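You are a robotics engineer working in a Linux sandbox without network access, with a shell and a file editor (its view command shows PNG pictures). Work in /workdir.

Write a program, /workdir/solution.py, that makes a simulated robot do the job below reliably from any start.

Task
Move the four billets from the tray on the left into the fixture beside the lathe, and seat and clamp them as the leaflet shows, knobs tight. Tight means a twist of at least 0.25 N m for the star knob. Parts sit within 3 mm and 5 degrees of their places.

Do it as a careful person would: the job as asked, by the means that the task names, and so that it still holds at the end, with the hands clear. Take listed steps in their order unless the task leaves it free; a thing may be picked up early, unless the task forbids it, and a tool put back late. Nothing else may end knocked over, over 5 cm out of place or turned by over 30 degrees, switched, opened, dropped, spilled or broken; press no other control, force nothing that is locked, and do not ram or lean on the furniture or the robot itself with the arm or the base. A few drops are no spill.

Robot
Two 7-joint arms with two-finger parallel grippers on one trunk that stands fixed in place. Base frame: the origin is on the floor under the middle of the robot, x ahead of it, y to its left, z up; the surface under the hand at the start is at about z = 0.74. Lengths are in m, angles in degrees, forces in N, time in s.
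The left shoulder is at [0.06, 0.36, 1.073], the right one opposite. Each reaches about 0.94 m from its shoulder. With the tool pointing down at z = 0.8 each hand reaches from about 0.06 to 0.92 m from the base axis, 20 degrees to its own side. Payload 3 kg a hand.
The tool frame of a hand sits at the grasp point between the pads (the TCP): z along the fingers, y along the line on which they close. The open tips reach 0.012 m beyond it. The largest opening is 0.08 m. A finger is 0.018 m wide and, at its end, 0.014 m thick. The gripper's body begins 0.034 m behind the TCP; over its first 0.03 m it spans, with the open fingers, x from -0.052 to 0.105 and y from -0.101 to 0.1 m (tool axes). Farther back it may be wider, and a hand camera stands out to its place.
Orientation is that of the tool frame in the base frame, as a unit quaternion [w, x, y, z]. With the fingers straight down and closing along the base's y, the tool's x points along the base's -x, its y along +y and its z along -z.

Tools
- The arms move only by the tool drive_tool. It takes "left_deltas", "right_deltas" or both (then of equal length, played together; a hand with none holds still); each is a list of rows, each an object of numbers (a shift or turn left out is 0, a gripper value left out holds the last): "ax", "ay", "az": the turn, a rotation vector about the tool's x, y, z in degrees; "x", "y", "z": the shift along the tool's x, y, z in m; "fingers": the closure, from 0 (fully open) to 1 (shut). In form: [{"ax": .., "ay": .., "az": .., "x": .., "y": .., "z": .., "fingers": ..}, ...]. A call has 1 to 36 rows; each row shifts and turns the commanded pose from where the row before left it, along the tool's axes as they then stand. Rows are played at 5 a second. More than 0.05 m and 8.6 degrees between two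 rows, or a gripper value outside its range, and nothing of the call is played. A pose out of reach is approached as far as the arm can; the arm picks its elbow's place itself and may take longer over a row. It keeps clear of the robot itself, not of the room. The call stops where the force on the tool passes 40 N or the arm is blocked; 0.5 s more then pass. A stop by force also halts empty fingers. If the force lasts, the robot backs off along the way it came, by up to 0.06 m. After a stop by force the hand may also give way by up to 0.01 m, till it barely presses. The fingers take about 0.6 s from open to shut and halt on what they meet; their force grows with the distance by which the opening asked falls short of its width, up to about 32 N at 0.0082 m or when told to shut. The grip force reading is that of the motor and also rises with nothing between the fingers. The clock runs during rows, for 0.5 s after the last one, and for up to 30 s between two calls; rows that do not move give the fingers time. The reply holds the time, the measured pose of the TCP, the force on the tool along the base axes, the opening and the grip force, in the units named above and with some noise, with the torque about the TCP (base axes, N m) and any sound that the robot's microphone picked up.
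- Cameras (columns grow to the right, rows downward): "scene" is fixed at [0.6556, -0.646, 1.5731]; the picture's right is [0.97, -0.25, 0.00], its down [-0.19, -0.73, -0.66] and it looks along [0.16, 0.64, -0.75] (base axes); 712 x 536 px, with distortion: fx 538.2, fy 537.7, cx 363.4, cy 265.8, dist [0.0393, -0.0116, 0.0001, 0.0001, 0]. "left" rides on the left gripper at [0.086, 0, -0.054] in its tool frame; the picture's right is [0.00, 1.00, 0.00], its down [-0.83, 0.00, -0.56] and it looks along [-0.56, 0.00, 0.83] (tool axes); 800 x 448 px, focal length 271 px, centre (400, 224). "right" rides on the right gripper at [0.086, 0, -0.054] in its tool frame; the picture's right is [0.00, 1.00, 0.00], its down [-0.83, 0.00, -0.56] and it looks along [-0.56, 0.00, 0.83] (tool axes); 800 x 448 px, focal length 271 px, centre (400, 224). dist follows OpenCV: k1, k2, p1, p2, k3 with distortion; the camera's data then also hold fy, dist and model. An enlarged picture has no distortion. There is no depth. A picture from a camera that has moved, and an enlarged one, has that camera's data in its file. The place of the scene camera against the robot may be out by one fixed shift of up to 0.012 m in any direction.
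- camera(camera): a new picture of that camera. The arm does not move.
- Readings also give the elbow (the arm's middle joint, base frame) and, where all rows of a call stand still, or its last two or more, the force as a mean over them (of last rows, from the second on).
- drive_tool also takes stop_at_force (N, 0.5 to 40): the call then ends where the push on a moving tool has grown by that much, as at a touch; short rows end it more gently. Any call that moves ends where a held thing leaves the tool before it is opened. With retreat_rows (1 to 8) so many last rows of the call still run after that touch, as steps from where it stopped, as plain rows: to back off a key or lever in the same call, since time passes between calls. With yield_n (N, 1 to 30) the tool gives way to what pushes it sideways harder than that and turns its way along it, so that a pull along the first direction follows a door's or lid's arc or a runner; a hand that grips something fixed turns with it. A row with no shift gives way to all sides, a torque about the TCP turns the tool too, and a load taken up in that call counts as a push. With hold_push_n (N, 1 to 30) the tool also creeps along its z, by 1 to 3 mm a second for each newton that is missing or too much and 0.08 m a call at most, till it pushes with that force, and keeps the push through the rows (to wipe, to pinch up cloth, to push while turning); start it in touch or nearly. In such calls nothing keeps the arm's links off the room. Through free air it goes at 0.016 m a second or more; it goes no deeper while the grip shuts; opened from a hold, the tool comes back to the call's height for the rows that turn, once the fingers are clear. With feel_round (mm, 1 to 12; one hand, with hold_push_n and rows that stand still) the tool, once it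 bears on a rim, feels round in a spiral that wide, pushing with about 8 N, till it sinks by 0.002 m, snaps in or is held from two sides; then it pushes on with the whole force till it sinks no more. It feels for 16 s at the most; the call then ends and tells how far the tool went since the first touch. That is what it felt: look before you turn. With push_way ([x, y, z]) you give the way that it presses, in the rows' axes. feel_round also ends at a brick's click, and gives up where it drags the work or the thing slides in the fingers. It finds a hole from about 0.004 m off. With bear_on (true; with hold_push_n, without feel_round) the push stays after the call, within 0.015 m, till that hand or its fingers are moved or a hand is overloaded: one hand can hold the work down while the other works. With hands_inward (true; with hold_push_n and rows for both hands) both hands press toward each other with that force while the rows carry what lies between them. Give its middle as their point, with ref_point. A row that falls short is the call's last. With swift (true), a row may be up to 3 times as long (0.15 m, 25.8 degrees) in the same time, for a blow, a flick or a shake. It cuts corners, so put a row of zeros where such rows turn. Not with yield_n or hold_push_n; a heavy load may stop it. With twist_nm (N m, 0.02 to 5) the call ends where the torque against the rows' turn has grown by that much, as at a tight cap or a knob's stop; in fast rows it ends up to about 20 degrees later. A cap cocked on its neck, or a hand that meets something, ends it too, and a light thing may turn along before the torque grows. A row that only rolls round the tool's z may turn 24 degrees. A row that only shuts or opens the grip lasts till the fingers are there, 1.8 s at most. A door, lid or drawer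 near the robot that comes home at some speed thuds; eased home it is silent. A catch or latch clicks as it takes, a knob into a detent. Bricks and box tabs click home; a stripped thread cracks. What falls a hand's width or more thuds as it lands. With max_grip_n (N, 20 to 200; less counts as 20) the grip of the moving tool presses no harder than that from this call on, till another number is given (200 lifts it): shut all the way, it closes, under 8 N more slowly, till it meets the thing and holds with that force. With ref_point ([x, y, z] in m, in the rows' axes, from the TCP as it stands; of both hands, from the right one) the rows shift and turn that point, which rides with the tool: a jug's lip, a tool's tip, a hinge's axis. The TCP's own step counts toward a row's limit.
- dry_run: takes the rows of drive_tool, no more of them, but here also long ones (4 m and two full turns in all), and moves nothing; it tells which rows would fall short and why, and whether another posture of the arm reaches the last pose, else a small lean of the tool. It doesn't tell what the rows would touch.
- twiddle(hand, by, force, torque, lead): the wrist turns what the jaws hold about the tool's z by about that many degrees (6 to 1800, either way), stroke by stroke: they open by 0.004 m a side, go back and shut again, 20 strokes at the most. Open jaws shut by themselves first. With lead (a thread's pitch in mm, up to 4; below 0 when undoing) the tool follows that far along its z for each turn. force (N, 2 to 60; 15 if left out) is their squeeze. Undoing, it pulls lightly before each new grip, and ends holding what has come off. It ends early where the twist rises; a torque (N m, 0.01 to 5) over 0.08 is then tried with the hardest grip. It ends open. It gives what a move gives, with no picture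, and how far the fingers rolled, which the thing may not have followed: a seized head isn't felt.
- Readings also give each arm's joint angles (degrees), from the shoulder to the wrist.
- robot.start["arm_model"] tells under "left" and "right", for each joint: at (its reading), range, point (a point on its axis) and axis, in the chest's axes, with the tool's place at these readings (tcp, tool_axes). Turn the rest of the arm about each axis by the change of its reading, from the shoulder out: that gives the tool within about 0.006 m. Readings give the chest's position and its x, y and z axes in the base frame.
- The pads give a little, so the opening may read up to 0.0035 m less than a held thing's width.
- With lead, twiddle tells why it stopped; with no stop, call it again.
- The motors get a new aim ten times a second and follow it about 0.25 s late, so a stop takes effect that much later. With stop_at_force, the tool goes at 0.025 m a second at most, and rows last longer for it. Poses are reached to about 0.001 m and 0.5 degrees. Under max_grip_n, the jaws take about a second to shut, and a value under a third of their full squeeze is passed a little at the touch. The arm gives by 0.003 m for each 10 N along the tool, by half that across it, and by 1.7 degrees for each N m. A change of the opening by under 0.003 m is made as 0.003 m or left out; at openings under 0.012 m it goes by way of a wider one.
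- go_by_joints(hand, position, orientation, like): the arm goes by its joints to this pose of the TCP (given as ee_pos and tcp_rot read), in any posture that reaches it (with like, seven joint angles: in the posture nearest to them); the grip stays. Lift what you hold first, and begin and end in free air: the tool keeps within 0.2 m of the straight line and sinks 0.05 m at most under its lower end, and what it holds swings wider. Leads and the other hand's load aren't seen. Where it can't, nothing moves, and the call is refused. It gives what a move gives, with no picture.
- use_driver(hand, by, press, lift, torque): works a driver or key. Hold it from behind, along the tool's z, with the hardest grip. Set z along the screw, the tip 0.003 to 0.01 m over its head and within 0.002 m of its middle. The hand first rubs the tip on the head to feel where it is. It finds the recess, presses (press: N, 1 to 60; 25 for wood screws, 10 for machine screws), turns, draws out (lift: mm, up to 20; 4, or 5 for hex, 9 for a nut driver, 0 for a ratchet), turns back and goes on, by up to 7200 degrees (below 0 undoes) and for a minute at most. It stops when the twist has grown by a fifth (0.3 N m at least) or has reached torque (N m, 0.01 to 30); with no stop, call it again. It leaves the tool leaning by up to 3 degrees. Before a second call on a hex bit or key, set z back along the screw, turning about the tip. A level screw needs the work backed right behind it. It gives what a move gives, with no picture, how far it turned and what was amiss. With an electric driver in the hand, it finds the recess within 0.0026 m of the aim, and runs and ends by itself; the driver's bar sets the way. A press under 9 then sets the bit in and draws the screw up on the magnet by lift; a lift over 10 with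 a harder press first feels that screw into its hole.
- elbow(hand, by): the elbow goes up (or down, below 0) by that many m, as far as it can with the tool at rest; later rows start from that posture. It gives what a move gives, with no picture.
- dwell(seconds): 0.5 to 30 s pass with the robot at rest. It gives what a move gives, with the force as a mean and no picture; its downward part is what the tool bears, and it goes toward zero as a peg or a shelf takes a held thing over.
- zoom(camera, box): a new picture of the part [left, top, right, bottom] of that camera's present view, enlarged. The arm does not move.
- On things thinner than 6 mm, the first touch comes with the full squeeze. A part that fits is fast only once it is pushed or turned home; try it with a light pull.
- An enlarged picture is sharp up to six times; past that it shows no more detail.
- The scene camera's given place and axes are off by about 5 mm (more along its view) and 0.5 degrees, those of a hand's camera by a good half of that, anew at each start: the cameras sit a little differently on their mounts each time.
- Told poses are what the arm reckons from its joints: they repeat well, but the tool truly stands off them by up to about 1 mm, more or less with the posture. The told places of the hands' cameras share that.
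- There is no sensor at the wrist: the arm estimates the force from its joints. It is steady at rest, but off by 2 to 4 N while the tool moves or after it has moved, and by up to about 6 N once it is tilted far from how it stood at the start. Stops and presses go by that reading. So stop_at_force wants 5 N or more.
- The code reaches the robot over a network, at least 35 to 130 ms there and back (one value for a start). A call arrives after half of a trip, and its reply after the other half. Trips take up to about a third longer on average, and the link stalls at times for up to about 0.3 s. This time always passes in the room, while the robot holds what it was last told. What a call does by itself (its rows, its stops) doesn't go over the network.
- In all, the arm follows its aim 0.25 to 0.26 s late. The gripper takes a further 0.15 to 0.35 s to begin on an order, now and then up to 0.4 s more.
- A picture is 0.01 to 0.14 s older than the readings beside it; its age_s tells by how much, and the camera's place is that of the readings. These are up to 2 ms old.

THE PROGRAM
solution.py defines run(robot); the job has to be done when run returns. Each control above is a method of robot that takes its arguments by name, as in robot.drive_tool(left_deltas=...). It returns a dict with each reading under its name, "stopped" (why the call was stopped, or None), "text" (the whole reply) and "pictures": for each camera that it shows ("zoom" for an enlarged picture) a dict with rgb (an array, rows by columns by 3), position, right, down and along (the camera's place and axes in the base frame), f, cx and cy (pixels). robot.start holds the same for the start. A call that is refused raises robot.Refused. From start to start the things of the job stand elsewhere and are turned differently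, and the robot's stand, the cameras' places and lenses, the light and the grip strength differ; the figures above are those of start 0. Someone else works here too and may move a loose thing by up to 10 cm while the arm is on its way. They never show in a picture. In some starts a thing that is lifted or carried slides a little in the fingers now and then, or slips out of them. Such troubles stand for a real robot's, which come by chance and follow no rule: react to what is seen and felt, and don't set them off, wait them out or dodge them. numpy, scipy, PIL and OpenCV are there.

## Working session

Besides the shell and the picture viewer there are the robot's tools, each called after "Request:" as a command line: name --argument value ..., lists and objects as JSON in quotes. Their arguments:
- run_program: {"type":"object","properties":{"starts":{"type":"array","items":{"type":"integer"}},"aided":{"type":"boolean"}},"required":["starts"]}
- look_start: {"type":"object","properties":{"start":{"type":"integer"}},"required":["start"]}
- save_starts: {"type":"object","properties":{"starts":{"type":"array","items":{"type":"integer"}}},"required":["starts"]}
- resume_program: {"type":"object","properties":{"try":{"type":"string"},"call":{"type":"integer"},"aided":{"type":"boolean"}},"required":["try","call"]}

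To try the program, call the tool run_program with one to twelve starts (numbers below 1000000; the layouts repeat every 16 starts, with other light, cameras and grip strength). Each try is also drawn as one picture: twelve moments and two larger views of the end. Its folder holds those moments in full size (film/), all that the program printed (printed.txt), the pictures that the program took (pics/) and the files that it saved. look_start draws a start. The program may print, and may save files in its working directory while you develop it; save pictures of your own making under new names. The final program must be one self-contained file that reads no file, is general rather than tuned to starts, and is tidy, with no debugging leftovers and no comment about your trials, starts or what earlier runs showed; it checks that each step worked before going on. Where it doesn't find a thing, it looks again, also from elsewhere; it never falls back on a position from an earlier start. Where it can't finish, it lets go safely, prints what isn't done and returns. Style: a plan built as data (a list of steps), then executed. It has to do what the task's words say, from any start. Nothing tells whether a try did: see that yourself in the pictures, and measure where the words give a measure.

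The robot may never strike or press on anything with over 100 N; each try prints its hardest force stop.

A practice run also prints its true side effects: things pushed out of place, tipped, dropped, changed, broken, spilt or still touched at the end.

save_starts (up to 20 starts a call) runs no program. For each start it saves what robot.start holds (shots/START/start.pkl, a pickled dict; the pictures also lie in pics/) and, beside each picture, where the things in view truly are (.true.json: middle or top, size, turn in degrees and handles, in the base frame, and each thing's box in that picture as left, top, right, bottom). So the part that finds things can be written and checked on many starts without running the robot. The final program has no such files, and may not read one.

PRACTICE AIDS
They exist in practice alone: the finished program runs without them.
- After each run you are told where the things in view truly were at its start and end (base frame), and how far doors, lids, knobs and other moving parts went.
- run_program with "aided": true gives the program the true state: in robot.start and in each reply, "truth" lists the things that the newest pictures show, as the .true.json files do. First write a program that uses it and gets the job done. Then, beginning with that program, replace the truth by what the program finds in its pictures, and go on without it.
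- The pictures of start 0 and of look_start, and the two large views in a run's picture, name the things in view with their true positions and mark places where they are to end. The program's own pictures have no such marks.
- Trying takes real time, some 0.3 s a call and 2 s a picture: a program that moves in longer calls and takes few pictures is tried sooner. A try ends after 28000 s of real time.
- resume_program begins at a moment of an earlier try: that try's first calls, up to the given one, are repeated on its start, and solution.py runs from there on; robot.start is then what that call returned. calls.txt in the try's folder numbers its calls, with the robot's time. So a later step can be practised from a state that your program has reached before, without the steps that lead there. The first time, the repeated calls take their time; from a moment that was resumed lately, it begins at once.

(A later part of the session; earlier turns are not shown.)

```bash
cd /workdir && ls && wc -l src/*.py && cat build.sh && cat src/a_core.py src/b_shapes.py src/c_plan.py
```

```text
build.sh
pics
runs
shots
solution.py
src
start0
tmp
   94 src/a_core.py
  151 src/b_shapes.py
  122 src/c_plan.py
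  170 src/d_vision.py
  203 src/e_arm.py
  288 src/f_bench.py
  145 src/g_moves.py
  376 src/h_job.py
 1549 total
#!/bin/bash
# build.sh [dev]  -> solution.py
cd /workdir
cat src/?_*.py > solution.py
if [ "$1" = dev ]; then cat tmp/devwrap.py >> solution.py; fi
python -c "import ast;ast.parse(open('solution.py').read())"; wc -l solution.py
import contextlib
import itertools
from dataclasses import dataclass

import cv2
import numpy as np
from scipy.ndimage import map_coordinates
from scipy.optimize import least_squares
from scipy.spatial.distance import cdist
from scipy.spatial.transform import Rotation


class Trouble(Exception):
    """An attempt did not work; the scene has to be looked at again."""


# ---------------------------------------------------------------- poses

UP = np.array([0.0, 0.0, 1.0])


def frame(position=(0, 0, 0), heading=0.0, tilt=0.0, roll=0.0):
    """A pose as a 4 x 4 matrix. A positive tilt swings the frame's underside ahead."""
    pose = np.eye(4)
    pose[:3, :3] = Rotation.from_euler("ZYX", [heading, -tilt, roll], degrees=True).as_matrix()
    pose[:3, 3] = position
    return pose


def angles(poses):
    """Heading, tilt and roll of a pose, or of each of many."""
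    ahead = poses[..., :3, 0]
    return np.degrees([np.arctan2(ahead[..., 1], ahead[..., 0]), np.arcsin(np.clip(ahead[..., 2], -1, 1)),
                       np.arctan2(poses[..., 2, 1], poses[..., 2, 2])])


def moved(pose, shift=(0, 0, 0), turn=(0, 0, 0)):
    """A pose after a shift and a turn (a rotation vector in degrees) about its own origin."""
    result = pose.copy()
    result[:3, :3] = Rotation.from_rotvec(turn, degrees=True).as_matrix() @ pose[:3, :3]
    result[:3, 3] += shift
    return result


def turn_of(pose):
    return Rotation.from_matrix(pose[:3, :3]).as_rotvec(degrees=True)


def raised(pose, by):
    return moved(pose, by * UP)


def apply(pose, points):
    return np.asarray(points) @ pose[:3, :3].T + pose[:3, 3]


def inverse(pose):
    return np.linalg.inv(pose)


def unit(vectors):
    return vectors / np.linalg.norm(vectors, axis=-1, keepdims=True)


def distance(a, b):
    return float(np.linalg.norm(a[:3, 3] - b[:3, 3]))


def lean(pose):
    """Degrees by which a pose is off upright."""
    return float(np.degrees(np.arccos(np.clip(pose[2, 2], -1, 1))))


def bearing(vectors):
    return np.degrees(np.arctan2(vectors[..., 1], vectors[..., 0]))


def wrapped(angle, period=360.0):
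    return (angle + period / 2) % period - period / 2


def steps(reach, step):
    """Values from minus to plus a reach."""
    return np.arange(-round(reach / step), round(reach / step) + 1) * step


def grid(xs, ys, zs=(0.0,)):
    return np.array(list(itertools.product(xs, ys, zs)))


def first(pair):
    return pair[0]


# ---------------------------------------------------------------- solids
# A convex solid is given by how far it reaches along each of these directions.

FACETS = unit(np.array([way for way in itertools.product((-1, 0, 1), repeat=3) if any(way)]))


def hull(points):
    return (points @ FACETS.T).max(-2)


def gaps(solids, pose, points):
    """Distance of each point from the nearest of the solids, which stand at a pose."""
    reach = np.float32(FACETS @ pose[:3, :3].T @ (points - pose[:3, 3]).T)
    return (reach - np.float32(solids)[..., None]).max(1).min(0)


def hidden(solids, pose, eye, points):
    """Which points the solids, standing at a pose, hide from an eye."""
    reach = apply(inverse(pose), np.vstack([eye, points])) @ FACETS.T
    way = reach[0] - reach[1:] + 1e-12
    cut = (solids[:, None] - reach[1:]) / way
    return (np.where(way < 0, cut, 0).max(2) < np.where(way > 0, cut, 1).min(2)).any(0)


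# ---------------------------------------------------------------- shapes

def ring(radius, count=36):
    turn = np.arange(count) * 2 * np.pi / count
    return np.c_[np.cos(turn), np.sin(turn), np.zeros(count)] * np.reshape(radius, (-1, 1))


def polygon(corners, spacing):
    """An outline through corners (x, y) that are listed anticlockwise."""
    corners = np.c_[corners, np.zeros(len(corners))]
    return np.vstack([np.linspace(a, b, int(np.linalg.norm(b - a) / spacing) + 1, endpoint=False)
                      for a, b in zip(corners, np.roll(corners, -1, 0))])


def slab(length, width, corner, spacing):
    """The outline of a rectangle with its corners cut off."""
    x, y = length / 2, width / 2
    half = np.array([(x - corner, -y), (x, corner - y), (x, y - corner), (x - corner, y)])
    return polygon(np.vstack([half, -half]), spacing)


class Tier:
    """An outline (or a mere axis), swept along a profile of (outset, height) corners in mm from the top down.
    The faces of a dull one can't be told apart, so only its silhouette shows; an insert has a colour of its own."""

    def __init__(self, profile, outline=None, at=(0, 0, 0), solid=True, dull=False, insert=False):
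        self.shows, self.insert = np.not_equal if dull else np.logical_or, insert
        outline = (ring(1e-6) if outline is None else outline) + at
        ahead = np.roll(outline, -1, 0)
        along, middle = unit(ahead - outline), (ahead + outline) / 2
        self.outward = outward = np.cross(along, UP)
        profile = np.array(profile) / 1000
        rims = [middle + outset * outward + height * UP for outset, height in profile]
        faces = [unit(out * UP - rise * outward) for out, rise in np.diff(profile, axis=0)]
        self.creases = np.vstack([np.stack([rim, along, above, below], 1)
                                  for rim, above, below in zip(rims[1:], faces, faces[1:])])
        widest = profile[profile[:, 0] == profile[:, 0].max()]
        self.girth = outline + widest[0, 0] * unit(outward + np.roll(outward, 1, 0))
        self.heights = np.arange(widest[0, 1] - 0.001, widest[-1, 1], -0.002) if solid else np.zeros(0)
        self.solid = hull(np.vstack(rims)) if solid else None
        self.skin = np.vstack([np.stack([a + (b - a) * (k + 0.5) / count, face], 1)[::2]
                               for a, b, face in zip(rims, rims[1:], faces)
                               for count in [int(np.linalg.norm(b[0] - a[0]) / 0.008) + 1] for k in range(count)])

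    def edges(self, eye):
        """Points and directions of the creases that are turned toward an eye, and of the outlines of the flanks."""
        points, along, above, below = self.creases.transpose(1, 0, 2)
        facing = self.shows(((eye - points) * above).sum(1) > 0, ((eye - points) * below).sum(1) > 0)
        near_side = ((eye - (self.girth + np.roll(self.girth, -1, 0)) / 2) * self.outward).sum(1) > 0
        flanks = (self.girth[near_side != np.roll(near_side, 1), None] + self.heights[:, None] * UP).reshape(-1, 3)
        return np.vstack([points[facing], flanks]), np.vstack([along[facing], np.tile(UP, (len(flanks), 1))])


class Shape:
    """A rigid thing made of tiers; its origin is the middle of its top face. A bore is (radius, top, bottom) in mm."""

    def __init__(self, *tiers, bore=None):
        self.tiers, self.bore = tiers, bore
        tiers = [tier for tier in tiers if tier.solid is not None]
        self.solids = np.array([tier.solid for tier in tiers])
        self.skin = np.vstack([tier.skin[:, 0] for tier in tiers])
        self.coat, self.normals = np.vstack([tier.skin for tier in tiers if not tier.insert]).transpose(1, 0, 2)
        self.middle = (self.skin.min(0) + self.skin.max(0)) / 2

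    def far_rim(self, eye):
        """Points and directions of what an eye sees of the bore's other end."""
        radius, *ends = np.divide(self.bore, 1000)
        near, far = sorted(ends, key=lambda height: abs(height - eye[2]))
        rim = ring(radius) + far * UP
        mouth = rim + (eye - rim) * (near - far) / (eye[2] - far)
        rim = rim[np.linalg.norm(mouth[:, :2], axis=1) < radius - 0.0005]
        return np.stack([rim, np.cross(UP, rim) / radius])

    def edges(self, pose, eye):
        """Points and directions, in the shape's own frame, of the edges that an eye can see."""
        eye = apply(inverse(pose), eye)
        found = [self.far_rim(eye)] if self.bore else []
        for tier in self.tiers:
            points, along = tier.edges(eye)
            cores = [other.solid - (0.003 if other is tier else 0.0003) for other in self.tiers if other.solid is not None]
            seen = ~hidden(np.array(cores), np.eye(4), eye, points)
            found.append(np.stack([points[seen], along[seen]]))
        return np.concatenate(found, 1)


def hole(radius, at=(0, 0, 0)):
    return Tier([(radius, -1), (radius, 0), (radius + 1, 0)], at=at, solid=False)


def bush(bore):
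    return Shape(Tier([(bore, -5), (bore, -1.5), (bore + 1.5, 0), (25, 0), (26, -1), (26, -10), (22, -10)]),
                 Tier([(22, -10), (22, -27), (21, -28), (bore, -28), (bore, -23)]), bore=(bore, -1.5, -28))


def billet(radius, length):
    end = [(7, -5), (7, -1), (8, 0), (radius - 1, 0), (radius, -1)]
    return Shape(Tier(end + [(outset, -length - height) for outset, height in reversed(end)]))


FEET = grid((-0.048, 0.048), [0])


def strap():
    return Shape(Tier([(-11, 0), (0, 0), (0, -14), (-11, -14)], slab(0.128, 0.024, 0.004, 0.004), dull=True),
                 Tier([(7, -14), (4.5, -14), (4.5, 0), (7, 0)], solid=False),
                 *[Tier([(0, -14), (7, -14), (4.5, -21)], at=at, dull=True, insert=True) for at in FEET])


def knob():
    star = ring(0.0185 + 0.0015 * np.sin(np.arange(48) * np.pi / 4), 48)
    return Shape(Tier([(-12, 0), (0, 0), (0, -15), (-6, -15)], star), hole(4.4),
                 Tier([(11, -15), (11, -27), (4.4, -27), (4.4, -22)], insert=True))


POCKETS = {"far left": (0.048, 0.05), "near left": (-0.048, 0.05),
           "far right": (0.048, -0.05), "near right": (-0.048, -0.05)}
STUDS = {"left": (0.0, 0.05, 0.083), "right": (0.0, -0.05, 0.0705)}
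PLATE = (0.180, 0.210, 0.030)
ARROW = np.array([(-0.086, -0.012), (-0.066, 0.0), (-0.086, 0.012)])
FIXTURE = Shape(
    Tier([(-80, 0), (0, 0), (0, -30)], slab(*PLATE[:2], 0.008, 0.005)),
    Tier([(-1, 0), (0, 0), (1, 0)], polygon(ARROW, 0.002), solid=False),
    *[Tier([(22.3, -5), (22.3, -1), (23.3, 0), (25, 0)], at=(*at, 0), solid=False) for at in POCKETS.values()],
    *[hole(6.5, at) for at in grid((-0.022, 0.022), (-0.092, 0.092))],
    *[Tier([(0, 0), (4, 0), (4, -1000 * at[2])], at=at) for at in STUDS.values()])


# ---------------------------------------------------------------- the parts and the plan

class Grip:
    """A width between the jaws, and the hand's poses on a part at every tilt about the line on which they close."""

    def __init__(self, width, depth, along=0.0, roll=0, out=0.0, back=0.0):
        self.width, self.depth = width, depth
        middle = frame((along, 0, -depth), roll=roll) @ frame(out * UP)
        self.holds = np.array([middle @ frame(tilt=tilt) @ frame(back * UP) for tilt in range(-180, 180, 2)])


@dataclass(eq=False)
class Part:
    name: str
    shape: Shape
    colour: tuple  # ranges of hue, saturation and value
    grips: tuple  # the usual one first
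    turns: np.ndarray  # those that leave it the same to the jaws
    period: int  # degrees of turn after which it looks the same; 0 if it is round
    travel: float  # from first meeting its place to being seated
    drop: float  # it is let go this far above its seat
    stands: tuple  # how far above the bench it may be, as laid out first
    falls: tuple  # postures in which it may lie after a fall
    stopovers: tuple  # how it may be put on the bench last before it is seated, and how before that


def turns(spacing):
    return np.array([frame(heading=heading) for heading in range(0, 360, spacing)])


def laid(held, rest):
    """At each heading, the posture in which a part is let go and that in which it comes to rest."""
    return [(turn @ held, turn @ rest) for turn in turns(45)]


BLACK = ((-180, 180), (0.0, 0.45), (0.0, 0.34))
BRONZE = ((24, 41), (0.45, 1.0), (0.15, 3.0))
BRASS = ((35, 75), (0.43, 1.0), (0.15, 3.0))
RED = ((-20, 12), (0.4, 1.0), (0.25, 3.0))
PALE = ((-180, 180), (0.0, 0.22), (0.32, 3.0))
WOOD = np.array([0.50, 0.445, 0.335])
BACK = 0.005  # a grip with the fingertips keeps a slanting hand off the bench
UPRIGHT, ASLANT, LYING, INVERTED = (frame(tilt=tilt) for tilt in (0, 78, 90, 180))
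PROPPED = (frame(tilt=40), frame(tilt=135))
STANDING = [(UPRIGHT, UPRIGHT)]


def bush_part(name, bore, colour):
    grips = (Grip(0.052, -0.002), Grip(0.052, 0.005, back=BACK), Grip(0.044, 0.023, back=BACK))
    return Part(name, bush(bore), colour, grips, turns(15), period=0, travel=0.018, drop=0.004, stands=(0.0,),
                falls=(ASLANT, LYING, INVERTED, *PROPPED), stopovers=(STANDING, laid(LYING, ASLANT)))


def billet_part(name, radius, length, colour):
    width, middle = radius / 500, length / 2000
    grips = (Grip(width, 0.008), Grip(width, 0.013, back=BACK), Grip(width, middle, back=BACK),
             Grip(2 * middle, middle, roll=90))
    end_for_end = np.vstack([turns(15), frame((0, 0, -2 * middle), tilt=180) @ turns(15)])
    return Part(name, billet(radius, length), colour, grips, end_for_end, period=0, travel=0.029, drop=0.001,
                stands=(0.002,), falls=(LYING, ASLANT, PROPPED[0]), stopovers=(STANDING, laid(LYING, LYING)))


def strap_part():
    sides = [(0.024, 0, 0.012), (0.014, 90, 0.011), (0.027, 42, 0.007), (0.027, -42, 0.007)]
    grips = [Grip(0.024, 0.005, along) for along in (0.0, 0.02, 0.04)]
    grips += [Grip(width, 0.007, along, roll + over, out) for width, roll, out in sides
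              for over in (0, 180) for along in (0.02, 0.04)]
    falls = [frame(roll=roll) for roll in (42, 90, 180)]
    stopovers = (laid(UPRIGHT, UPRIGHT) + laid(LYING, LYING), [way for fall in falls for way in laid(fall, fall)])
    return Part("strap clamp", strap(), BLACK, tuple(grips), turns(180), period=180, travel=0.027, drop=0.001,
                stands=(0.009, 0.0, 0.015), falls=(LYING, *falls), stopovers=stopovers)


def knob_part():
    grips = (Grip(0.038, 0.006), Grip(0.038, 0.0075, back=BACK), Grip(0.022, 0.025, back=BACK))
    falls = [frame(tilt=tilt) @ frame(heading=spin) for tilt in (54, 90, 135) for spin in (0, 30)]
    return Part("star knob", knob(), RED, grips, turns(30), period=60, travel=0.0055, drop=0.0, stands=(0.0,),
                falls=(*falls, INVERTED), stopovers=(STANDING, laid(LYING, LYING)))


BLACK_BUSH = bush_part("black seat bush", 18.3, BLACK)
BRONZE_BUSH = bush_part("bronze seat bush", 15.3, BRONZE)
LONG_BILLET = billet_part("long aluminium billet", 18, 75, PALE)
SHORT_BILLET = billet_part("short brass billet", 15, 62, BRASS)
STRAP, KNOB = strap_part(), knob_part()
PARTS = (KNOB, BRONZE_BUSH, BLACK_BUSH, SHORT_BILLET, LONG_BILLET, STRAP)


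@dataclass
class Step:
    action: str
    part: Part
    place: str
    height: float  # of the part's top face above the fixture's plate, once the step is done

    def __str__(self):
        return f"{self.action} the {self.place} {self.part.name}"

    def seat(self, fixture):
        return fixture @ frame((*{**POCKETS, **STUDS}[self.place][:2], self.height))


PLAN = [
    Step("seat", BLACK_BUSH, "far left", 0.010),
    Step("seat", BLACK_BUSH, "near left", 0.010),
    Step("seat", BRONZE_BUSH, "far right", 0.010),
    Step("seat", BRONZE_BUSH, "near right", 0.010),
    Step("seat", LONG_BILLET, "far left", 0.056),
    Step("seat", LONG_BILLET, "near left", 0.056),
    Step("seat", SHORT_BILLET, "far right", 0.043),
    Step("seat", SHORT_BILLET, "near right", 0.043),
    Step("seat", STRAP, "left", 0.0705),
    Step("seat", STRAP, "right", 0.0575),
    Step("seat", KNOB, "left", 0.1045),
    Step("tighten", KNOB, "left", 0.0975),
    Step("seat", KNOB, "right", 0.092),
    Step("tighten", KNOB, "right", 0.0845),
]
STROKES, STROKE, STROKE_LEAD, STROKE_TILT = 30, 120, 0.0005, 12  # by which a knob is run down its stud
SURE_TWIST, AMPLE_TWIST = 0.42, 0.6  # N m; they exceed the 0.25 that counts as tight by more than a reading errs
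```

```bash
cd /workdir && cat src/d_vision.py
```

```text
# ---------------------------------------------------------------- seeing

FAINT = 0.25  # the least slope of the root of brightness, per pixel, that counts as an edge
LIKELY = 0.56  # the least likeness at which a thing counts as seen
CLEARLY = 0.07  # the gain in likeness for which a less expected pose is believed
CHANCE = 0.35  # the likeness that wrong poses get by chance
PATCH = 0.0015
NO_SHIFT = np.zeros((1, 3))
FIXTURE_SPREAD, MOUNT_SPREAD = [0.01, 0.01, 0.01, 0, 0, 3], [0.004, 0.004, 0.004, 1, 1, 1]


class Picture:
    """A hand camera's picture. Screens are (solids, pose) pairs that may hide what is looked for."""

    def __init__(self, shot, mount, balance, screen):
        self.told = frame(shot["position"])
        axes = np.transpose([shot["right"], shot["down"], shot["along"]])
        self.told[:3, :3] = Rotation.from_matrix(axes).as_matrix()
        self.mount, self.balance, self.screen = mount, balance, screen
        self.focal, self.centre = float(shot["f"]), np.float32([shot["cx"], shot["cy"]]) - 0.5
        self.rgb = cv2.GaussianBlur(np.float32(shot["rgb"]), (0, 0), 0.8)
        across, down = (cv2.Scharr(np.sqrt(self.rgb + 4), -1, k, 1 - k, scale=1 / 32) for k in (1, 0))
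        moments = np.stack([across ** 2 - down ** 2, 2 * across * down, across ** 2 + down ** 2], 2).sum(3)
        moments = cv2.GaussianBlur(moments, (0, 0), 1.0)
        self.grain = moments[..., :2] / (moments[..., 2:] + FAINT ** 2)

    @property
    def eye(self):
        return (self.told @ self.mount)[:3, 3]

    def project(self, points, shifts=None):
        """The pixels of points; with shifts, a row of them for each shift."""
        camera = self.told @ self.mount
        local = (points - camera[:3, 3]) @ camera[:3, :3]
        if shifts is not None:
            local = np.float32(local) + np.float32(shifts @ camera[:3, :3])[:, None]
        return self.centre + self.focal * local[..., :2] / np.maximum(local[..., 2:], 1e-3)

    def shows(self, points, screens):
        pixels = self.project(points)
        seen = ((pixels > 2) & (pixels < np.array(self.rgb.shape[1::-1]) - 3)).all(1)
        for solids, pose in [self.screen, *screens]:
            seen[seen] = ~hidden(solids + 0.0015, pose, self.eye, points[seen])
        return seen

    @staticmethod
    def sample(image, pixels):
        shaped = np.float32(pixels).reshape(-1, pixels.shape[-2], 2)
        return cv2.remap(image, shaped, None, cv2.INTER_LINEAR).reshape(*pixels.shape[:-1], -1)

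    def colours(self, points):
        return self.sample(self.rgb, self.project(points)) * self.balance

    def has(self, colour, points):
        """At which points the picture has a colour."""
        hsv = cv2.cvtColor(np.float32(self.colours(points)).reshape(1, -1, 3), cv2.COLOR_RGB2HSV).reshape(points.shape)
        hsv[..., 0] = wrapped(hsv[..., 0])
        low, high = np.transpose(colour)
        return ((hsv >= low) & (hsv <= high)).all(-1)

    def edges(self, shape, pose, screens):
        """The shape's edge points that should show, one to a patch of pixels, and their normals in the picture."""
        points, along = shape.edges(pose, self.eye)
        seen = self.shows(apply(pose, points), screens)
        points, along = points[seen & (seen.mean() > 0.3)], along[seen & (seen.mean() > 0.3)]
        pixels = self.project(apply(pose, points))
        run = self.project(apply(pose, points + 1e-4 * along)) - pixels
        patch = self.focal * PATCH / np.linalg.norm(pose[:3, 3] - self.eye)
        _, apart = np.unique(pixels // patch @ [1, 10000], return_index=True)
        return points[apart], unit(run[apart, ::-1] * [1, -1])

    def agreement(self, shape, pose, screens, shifts=NO_SHIFT, most=1000):
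        """For each shift of the pose, from 0 to 1, how well the picture's edges run along the shape's at each point."""
        points, normals = self.edges(shape, pose, screens)
        if not len(points):
            return None
        some = slice(None, None, len(points) // most + 1)
        grain = self.sample(self.grain, self.project(apply(pose, points[some]), shifts))
        across, down = np.float32(normals[some].T)
        return np.maximum(grain[..., 0] * (across ** 2 - down ** 2) + grain[..., 1] * (2 * across * down), 0)

    def match(self, shape, pose, screens, window):
        """Pairs the shape's edge points with the picture's edges within a window (m) of them."""
        points, normals = self.edges(shape, pose, screens)
        if not len(points):
            return points, normals, normals
        scale = self.focal / np.linalg.norm(pose[:3, 3] - self.eye)
        span = max(window * scale, 1.5)
        offsets = steps(span + 1, 0.5)
        pixels = self.project(apply(pose, points))
        tones = self.sample(self.rgb, pixels[:, None] + offsets[:, None] * normals[:, None])
        tones /= 2 * np.sqrt(tones.mean(1, keepdims=True) + 4)
        slope = np.linalg.norm(tones[:, 2:] - tones[:, :-2], axis=2)
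        before, peak, after, offsets = slope[:, :-2], slope[:, 1:-1], slope[:, 2:], offsets[2:-2]
        merit = peak / (peak + 3 * FAINT) * np.exp(-(offsets / span) ** 2)
        merit *= (peak > before) & (peak >= after) & (peak > FAINT)
        rows = np.flatnonzero(merit.max(1) > 0)
        best = (rows, merit[rows].argmax(1))
        offset = offsets[best[1]] + (before[best] - after[best]) / (before[best] + after[best] - 2 * peak[best]) / 4
        return points[rows], pixels[rows] + offset[:, None] * normals[rows], normals[rows] / scale


def likeness(pictures, shape, pose, screens):
    """How like the shape the pictures that show its pose are, from 0 to 1; None if none does."""
    scores = [each.mean() for picture in pictures if (each := picture.agreement(shape, pose, screens)) is not None]
    return float(np.mean(scores)) if scores else None


def fit(pictures, shape, pose, screens, spread, windows=(0.002, 0.0012, 0.0008, 0.0005), axes=np.eye(3)):
    """The pose at which a shape fits the pictures best. The spread tells how far its shift (m) along the axes and its
    turn (degrees) about them may be off; with six more values the mount of the pictures' camera is corrected too."""
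    mount = pictures[0].mount

    def suppose(values):
        change = values * spread
        for picture in pictures if len(spread) > 6 else ():
            picture.mount = mount @ moved(np.eye(4), change[6:9], change[9:])
        return moved(pose, axes @ change[:3], axes @ change[3:6])

    def misses(values):
        guess = suppose(values)
        return np.concatenate([values] + [((picture.project(apply(guess, points)) - pixels) * normals).sum(1) / 0.0005
                                          for picture, (points, pixels, normals) in zip(pictures, matches)])

    values = np.zeros(len(spread))
    for window in windows:
        matches = [picture.match(shape, suppose(values), screens, window) for picture in pictures]
        values = least_squares(misses, values, bounds=(-1, 1), loss="cauchy", f_scale=window / 0.0015, max_nfev=6).x
    return suppose(values)


def locate(pictures, shape, poses, shifts, screens, spread, axes=np.eye(3)):
    """Tries every shift of every pose and fits the most promising; gives the likeness and the pose
    of the one that explains the most edges."""
    def best_shift(pose, shifts):
        seen = [each for picture in pictures if (each := picture.agreement(shape, pose, screens, shifts)) is not None]
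        evidence = (np.hstack(seen) - CHANCE).sum(1) if seen else [-np.inf]
        return max(evidence), moved(pose, shifts[np.argmax(evidence)])

    guesses = sorted((best_shift(pose, shifts @ axes.T) for pose in poses), key=first, reverse=True)[:3]
    fits = [best_shift(fit(pictures, shape, pose, screens, spread, axes=axes), NO_SHIFT) for _, pose in guesses]
    _, pose = max(fits, key=first, default=(0, np.eye(4)))
    return likeness(pictures, shape, pose, screens) or 0.0, pose


def find_fixture(picture, height):
    """Tries the fixture's shape round each small red patch that may be its arrow; None if it fits nowhere."""
    xs, ys = picture.eye[0] + steps(0.5, 0.003), picture.eye[1] + steps(0.5, 0.003)
    cells = grid(xs, ys, [height]).reshape(len(xs), len(ys), 3)
    red = np.uint8(picture.has(RED, cells))
    _, _, sizes, middles = cv2.connectedComponentsWithStats(red)
    arrow = frame((*ARROW.mean(0), 0))
    poses = [frame(cells[round(row), round(column)], heading) @ inverse(arrow)
             for size, (column, row) in zip(sizes[1:, 4], middles[1:]) if 8 < size < 60 for heading in range(0, 360, 3)]
    score, pose = locate([picture], FIXTURE, poses, grid(*[steps(0.004, 0.002)] * 2), [], FIXTURE_SPREAD)
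    return pose if score > LIKELY else None


def reconcile(pictures, rough):
    """The fixture's pose on which one camera's pictures agree, once its mount is corrected in them."""
    shifts = grid(*[steps(0.018, 0.002)] * 2, steps(0.012, 0.004))
    apart = [(picture, *locate([picture], FIXTURE, [rough], shifts, [], FIXTURE_SPREAD)) for picture in pictures]
    rows = [np.c_[np.eye(3), -picture.told[:3, :3], pose[:3, 3] - rough[:3, 3]] for picture, score, pose in apart if score > LIKELY]
    system = np.vstack(rows + [0.1 * np.eye(6, 7)])
    errors = np.linalg.lstsq(system[:, :6], system[:, 6], rcond=None)[0]
    pictures[0].mount = frame(errors[3:])
    return fit(pictures, FIXTURE, moved(rough, errors[:3]), [], FIXTURE_SPREAD + MOUNT_SPREAD,
               (0.004, 0.003, 0.002, 0.001, 0.001))
```

```bash
cd /workdir && cat src/e_arm.py src/g_moves.py
```

```text
# ---------------------------------------------------------------- arms
# Hand poses use the tool frame turned over: z runs up the wrist and the camera looks toward x.

FLIP = np.diag([-1.0, 1.0, -1.0, 1.0])
OPENING = 0.08
CAMERA, SIGHT = np.array([-0.086, 0, 0.054]), np.array([0.56, 0, -0.83])
SPIRAL = [0.0005 * np.sqrt(k) * np.array([np.cos(2.4 * k), np.sin(2.4 * k), 0]) for k in range(24)]
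EASY_POSTURE = [0, -20, 0, 140, 0, 55, 0]
WRIST_BACK, WRIST_ASIDE, WRIST_RADIUS, ARM_LENGTH = 0.207, 0.088, 0.06, 0.7193


class Hand:
    """The room that a hand takes up at an opening."""

    BODY = [  # x, y and z ranges
        ((-0.0185, 0.0185), (-0.103, 0.103), (0.035, 0.115)),
        ((-0.032, 0.032), (-0.032, 0.032), (0.094, 0.115)),  # flange
        ((-0.060, 0.060), (-0.085, 0.085), (0.112, 0.200)),  # last link
        ((0.018, 0.053), (-0.017, 0.017), (0.046, 0.084)),  # box opposite the camera
        ((-0.060, -0.030), (-0.007, 0.007), (0.079, 0.102)),  # camera stalk
        ((-0.090, -0.060), (-0.007, 0.007), (0.068, 0.092)),
        ((-0.112, -0.075), (-0.014, 0.014), (0.049, 0.085)),  # camera
    ]
    FINGER = [  # y counts outward from the pad's face
        ((-0.0095, 0.0095), (0.000, 0.015), (-0.0108, 0.009)),
        ((-0.0105, 0.0105), (0.004, 0.022), (0.009, 0.018)),
        ((-0.0110, 0.0110), (0.008, 0.027), (0.018, 0.036)),
    ]

    def __init__(self, opening):
        fingers = [(xs, side * (opening / 2 + np.array(ys)), zs) for xs, ys, zs in self.FINGER for side in (1, -1)]
        corners = np.array([grid(*box) for box in fingers + self.BODY])
        self.solids, self.skin = hull(corners), np.vstack(corners)
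        self.in_view = self.solids[:len(fingers) + 1]


class Arm:
    """Moves one arm through absolute hand poses and takes its camera's pictures."""

    def __init__(self, robot, name):
        self.robot, self.name, self.reading = robot, name, robot.start
        self.side = 1 if name == "left" else -1
        model = robot.start["arm_model"][name]
        self.shoulder = np.add(robot.start["chest position"], model["point"][1])
        self.middle = self.side * np.mean(model["range"][6])
        self.rest = frame(self.shoulder + (0.42, 0.08 * self.side, -0.03))
        self.start_afresh()
        self.mount, self.balance = np.eye(4), np.full(3, 1 / 255)
        self.fixture = None  # as this arm reckons it
        self.load = None  # the move whose thing is in the jaws

    def read(self, what):
        return self.reading[f"{self.name}_{what}"]

    def measured(self):
        pose = frame(self.read("ee_pos"))
        pose[:3, :3] = Rotation.from_quat(np.roll(self.read("tcp_rot"), -1)).as_matrix()
        return pose @ FLIP

    def start_afresh(self):
        """The motors aim at the pose that is wanted, corrected by a trim."""
        self.pose, self.trim, self.aim = self.measured(), np.eye(4), self.measured() @ FLIP

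    def picture(self, shot):
        return Picture(shot, self.mount, self.balance, (Hand(self.read("grip_width")).in_view, self.measured()))

    def look(self):
        return self.picture(self.robot.camera(camera=self.name)["pictures"][self.name])

    def wrist(self, poses):
        """Where the wrist is when the arm reaches for a pose as directly as it can."""
        up = poses[..., :3, 2]
        behind = poses[..., :3, 3] + WRIST_BACK * up
        aside = behind - self.shoulder
        return behind - WRIST_ASIDE * unit(aside - (aside * up).sum(-1, keepdims=True) * up)

    def slack(self, poses):
        """The reach that is left at a pose."""
        return ARM_LENGTH - np.linalg.norm(self.wrist(poses) - self.shoulder, axis=-1)

    def twist(self, poses):
        """Degrees between the last joint at a pose and the middle of its range."""
        return wrapped(bearing(poses[..., :3, 0]) - bearing(poses[..., :3, 3] - self.shoulder) - self.middle)

    def comfort(self, poses):
        """From 0 to 1: how easily the arm takes up a pose."""
        _, tilt, roll = angles(poses)
        outward = unit((poses[..., :3, 3] - self.shoulder) * [1, 1, 0])
        twist = abs(self.twist(poses)) + np.degrees(abs(np.cross(poses[..., :3, 2], outward)[..., 2]))
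        ease = np.minimum(np.sqrt(np.maximum(self.slack(poses), 0) / 0.025), (158 - twist) / 40).clip(0, 1)
        return ease * (abs(roll) < 16) * (-62 < tilt) * (tilt < 46) * (1 - abs(tilt) / 150 - twist / 1500)

    def drawn_in(self, pose, by):
        return moved(pose, by * unit((self.shoulder - pose[:3, 3]) * [1, 1, 0]))

    def viewpoint(self, target, away, swing, tilt):
        """A pose from which the camera looks at a target, as far as the arm reaches."""
        pose = frame((0, 0, 0), bearing(target - self.shoulder) + swing * self.side, tilt)
        pose[:3, 3] = target - apply(pose, CAMERA + away * SIGHT)
        while self.slack(pose) < 0.03:
            pose = self.drawn_in(pose, 0.01)
        return pose

    def line(self, start, goal, shift, turn=8.0):
        """Poses from start to goal, so far apart at most, turning the way that the wrist allows."""
        before, after = angles(start), angles(goal)
        swing = self.twist(goal) - self.twist(start)
        after[0] = before[0] + swing + wrapped(after[0] - before[0] - swing)
        way = goal[:3, 3] - start[:3, 3]
        count = int(np.ceil(max(np.linalg.norm(way) / shift, np.linalg.norm(after - before) / turn, 1e-6)))
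        return [frame(start[:3, 3] + way * share, *(before + (after - before) * share))
                for share in np.arange(1, count + 1) / count]

    def drive(self, rows, **options):
        self.reading = self.robot.drive_tool(**{f"{self.name}_deltas": rows}, **options)
        return self.reading["stopped"]

    def row_to(self, pose):
        """The robot rounds its rows; what one row loses by that, the next makes up."""
        step = inverse(self.aim) @ pose @ self.trim @ FLIP
        shift, turn = step[:3, 3].round(4), turn_of(step).round(2)
        self.pose, self.aim = pose, self.aim @ moved(np.eye(4), shift, turn)
        return dict(zip(("x", "y", "z", "ax", "ay", "az"), map(float, [*shift, *turn])))

    def follow(self, poses, **options):
        """Plays the poses; tells why the arm stopped short, if it did."""
        for begin in range(0, len(poses), 36):
            if stopped := self.drive([self.row_to(pose) for pose in poses[begin:begin + 36]], **options):
                self.start_afresh()
                return stopped
        return None

    def travel(self, *legs):
        """Goes through free air to one pose after another, each at its speed, easing off at each."""
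        for legs in (legs, legs[-1:]):
            poses, before = [], self.pose
            for corner, speed in legs:
                if not np.allclose(before, corner, atol=1e-5):
                    leg = self.line(before, corner, speed / 5)
                    poses += leg[:-1] + self.line(([before] + leg)[-2], corner, speed / 10, 4.0) + [corner]
                    before = corner
            if stopped := self.follow(poses):
                raise Trouble(f"the {self.name} arm {stopped}")
            if distance(self.pose, self.measured()) < 0.004:
                return
            self.start_afresh()
        raise Trouble(f"the {self.name} arm fell short")

    def wound(self):
        """Degrees by which the upper arm has rolled; that adds up from move to move, and costs reach."""
        return abs(self.read("joint angles")[2])

    def unwind(self):
        """Brings the elbow back on top while the hand is at rest."""
        turn = np.roll(Rotation.from_matrix((self.rest @ FLIP)[:3, :3]).as_quat(), 1)
        with contextlib.suppress(self.robot.Refused):
            self.reading = self.robot.go_by_joints(hand=self.name, position=self.rest[:3, 3].tolist(),
                                                   orientation=turn.tolist(), like=EASY_POSTURE)
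            self.start_afresh()

    def settle(self, goal):
        """Takes up a nearby pose as exactly as the arm can."""
        for _ in range(3):
            self.travel((goal, 0.04))
            miss = inverse(self.pose) @ self.measured()
            if np.linalg.norm(miss[:3, 3]) < 0.0004 and np.linalg.norm(turn_of(miss)) < 0.35:
                return
            correction = moved(np.eye(4), 0.7 * miss[:3, 3], 0.7 * turn_of(miss))
            self.pose, self.trim = self.pose @ correction, inverse(correction) @ self.trim

    def feel(self, goal, force):
        """Goes slowly toward a pose until it meets this force; gives the way that is left."""
        self.follow(self.line(self.pose, goal, 0.004), stop_at_force=force)
        return distance(self.measured(), goal)

    def ease_down(self, goal):
        """Lowers the hand in short steps and feels round where the held part catches; tells whether it got there."""
        aside = np.zeros(3)
        for pose in self.line(self.pose, goal, 0.0025):
            for probe in SPIRAL:
                if self.follow([moved(pose, aside + probe)]):
                    return False
                if self.measured()[2, 3] < max(pose[2, 3] + 0.0015, goal[2, 3] + 0.0025):
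                    aside += probe
                    break
            else:
                return False
        return True

    def set_fingers(self, opening):
        self.drive([{"fingers": float(np.clip(1 - opening / OPENING, 0, 1))}] * 2)
        return self.read("grip_width")

    def pull_up(self, goal, idle):
        """Turns the hand toward a pose bit by bit until the twist on it is ample; gives the greatest that it felt."""
        twist = 0.0
        for pose in self.line(self.pose, goal, 0.01, 3.0):
            if twist > AMPLE_TWIST or self.follow([pose]):
                break
            twist = max(twist, self.read("moment")[2] - idle)
        return twist


# ---------------------------------------------------------------- choosing how to move a part

SPARE_TO_TAKE, SPARE_TO_LET_GO = 0.014, 0.008  # opening of the jaws beyond a part's width
SET_DOWN_GAP = 0.002
GOOD_ENOUGH = 0.12, 0.015, 0.004  # the merit that ends the search for a way with no stopover, with one and with two
DETOUR = 0.35  # what a stopover leaves of the merit
EASY_REACH = 0.85  # level distance from a shoulder
HOOK = frame(tilt=-15) @ frame((-0.053, 0, 0.014))  # a strap's pose from the mouth of the bore that its foot is in


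@dataclass
class Goal:
    arm: Arm
    target: np.ndarray  # the part's pose where it is let go,
    rest: np.ndarray  # and where it comes to rest
    final: bool  # whether that is its seat
    pull: np.ndarray  # the way by which it is drawn on from there instead, as a hook


@dataclass
class Move(Goal):
    merit: float
    thing: Thing
    width: float  # between the jaws
    held: np.ndarray  # the part's pose in the hand,
    start: np.ndarray  # and where it is taken


def merit_of(move):
    return move.merit if move else 0.0


def swept(points, way):
    """Where points are to something that moves along a way."""
    return np.vstack([points - way * share for share in np.linspace(0, 1, int(np.linalg.norm(way) / 0.012) + 1)])


def stances(part, pose, holds):
    """The hand's poses on a part: for each hold, one for each of the part's turns."""
    if 3 < lean(pose) < 177 and not part.period or 45 < lean(pose) < 135 and part is KNOB:
        pose = pose @ frame(heading=bearing(pose[2, :3]))
    return pose @ part.turns @ holds[:, None]


def stand_off(hand, thing, by):
    """Where the open hand waits before it goes to a pose on a thing: above it, or behind it if the thing is tall."""
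    tall = thing.skin[:, 2].max() > hand[2, 3] + 0.045
    return moved(hand, by * (hand[:3, 2] if tall else UP))


def ample(gap):
    """From 0 to 1: how easily a hand gets by with this much room."""
    return np.clip((gap - 0.0005) / 0.008, 0, 1)


def promise(bench, arm, hand, poses):
    """The merit that hand poses would have on a bare bench."""
    merit = arm.comfort(poses) * ample((poses[..., 2, :3] @ hand.skin.T).min(-1) + poses[..., 2, 3] - bench.level)
    for dead_end in bench.dead_ends:
        merit[abs(poses - dead_end).max((-1, -2)) < 0.25] *= 0.05
    return merit


def best_stance(bench, arm, hand, poses, points, to_beat=0.0):
    """The merit and the pose of the best of these hand poses for reach and for room."""
    bounds, best = promise(bench, arm, hand, poses), (0.0, None)
    for index in np.argsort(-bounds):
        if bounds[index] <= max(best[0], to_beat):
            break
        pose = poses[index]
        merit = min(bounds[index], arm.comfort(pose) * ample(bench.arm_gap(arm, hand, pose, points)))
        if merit > best[0]:
            best = max(best, (merit * np.clip(bench.gap(hand, pose, bench.clutter) / 0.004, 0.1, 1), pose), key=first)
    return best


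def best_move(bench, thing, goals, to_beat=0.0):
    """The best move of a thing to any of these goals; None if none has enough merit."""
    part, best = thing.part, None
    fallen = abs(thing.pose[2, 2]) < 0.85 and part is not STRAP  # it would turn in the jaws on its way to its seat
    without = bench.obstacles(thing)
    everything = np.vstack([without, thing.skin])
    for goal in goals:
        arm, beside = goal.arm, swept(without, goal.pull)
        for grip in part.grips[:0 if fallen else 1] if goal.final else part.grips:
            picks, puts = stances(part, thing.pose, grip.holds), stances(part, goal.target, grip.holds)
            taking, leaving = Hand(grip.width + SPARE_TO_TAKE), Hand(grip.width + SPARE_TO_LET_GO)
            bounds = promise(bench, arm, taking, picks).max(1) * promise(bench, arm, leaving, puts).max(1)
            for index in np.argsort(-bounds):
                if bounds[index] <= to_beat:
                    break
                take, pick = best_stance(bench, arm, taking, picks[index], everything, to_beat)
                leave, put = best_stance(bench, arm, leaving, puts[index], beside, to_beat / take) if take > to_beat else (0, None)
                if take * leave > to_beat:
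                    held, to_beat = inverse(grip.holds[index]), take * leave
                    best = Move(arm, put @ held, goal.rest, goal.final, goal.pull, to_beat, thing, grip.width, held, pick @ held)
    return best


def stopovers(bench, arms, thing, postures):
    """Yields, for each place on the bench from which a thing may be taken anew, the goals of the arms."""
    points = np.vstack([bench.obstacles(thing), bench.clutter])
    for spot, (held, free) in itertools.product(bench.free_spots(arms, thing), postures):
        target, rest = raised(bench.resting(thing.part, spot, held), SET_DOWN_GAP), bench.resting(thing.part, spot, free)
        if Thing(thing.part, rest).gap(points) > 0.005:
            yield [Goal(arm, target, rest, False, np.zeros(3)) for arm in arms]


def hooks(bench, arms, thing):
    """Yields goals from which a strap, with a foot in the bore of a bush, can draw that bush into reach."""
    mouth = np.r_[thing.pose[:2, 3], thing.skin[:, 2].max()]
    clutter = bench.clutter[np.linalg.norm(bench.clutter - mouth, axis=1) > 0.04]
    arm = min(arms, key=lambda arm: np.linalg.norm(mouth - arm.shoulder))
    excess = np.linalg.norm((mouth - arm.shoulder)[:2]) - EASY_REACH
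    for swing in steps(45, 15) if thing.part.shape.bore and abs(thing.pose[2, 2]) > 0.95 and excess > 0.02 else ():
        outward = frame(mouth, bearing(mouth - arm.shoulder) + swing)
        pull = -outward[:3, 0] * excess / np.cos(np.radians(swing))
        points = swept(np.vstack([bench.obstacles(thing), clutter]), pull)
        if min(thing.gap(points), Thing(STRAP, outward @ HOOK).gap(points)) > 0.003:
            yield Goal(arm, outward @ HOOK, outward @ HOOK, False, pull)


def next_move(bench, arms, things, goals, stops=2, to_beat=0.0):
    """The move that brings one of these things to a goal, or else the first move of a way there; None if there is none."""
    best = max((best_move(bench, thing, goals, to_beat) for thing in things), key=merit_of, default=None)
    for later_stops, thing in itertools.product(range(stops), things):
        if best and (best.merit > GOOD_ENOUGH[later_stops] or later_stops and lean(best.start) < 30):
            break
        for stopover in stopovers(bench, arms, thing, thing.part.stopovers[later_stops]):
            bar = max(merit_of(best), to_beat) / DETOUR
            if move := best_move(bench, thing, stopover, bar / DETOUR ** later_stops):
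                laid_out, thing.pose = thing.pose, move.rest
                move.merit *= DETOUR * merit_of(next_move(bench, arms, [thing], goals, later_stops, bar / move.merit))
                thing.pose = laid_out
                best = max(best, move, key=merit_of)
                if best is move and move.merit > GOOD_ENOUGH[later_stops + 1]:
                    break
    return best


def move_aside(bench, arms, things):
    """A move to a stopover for the first of these things that has one; None if none has."""
    moves = (best_move(bench, thing, itertools.chain(*stopovers(bench, arms, thing, postures)))
             for thing in things for postures in thing.part.stopovers)
    return next(filter(None, moves), None)
```

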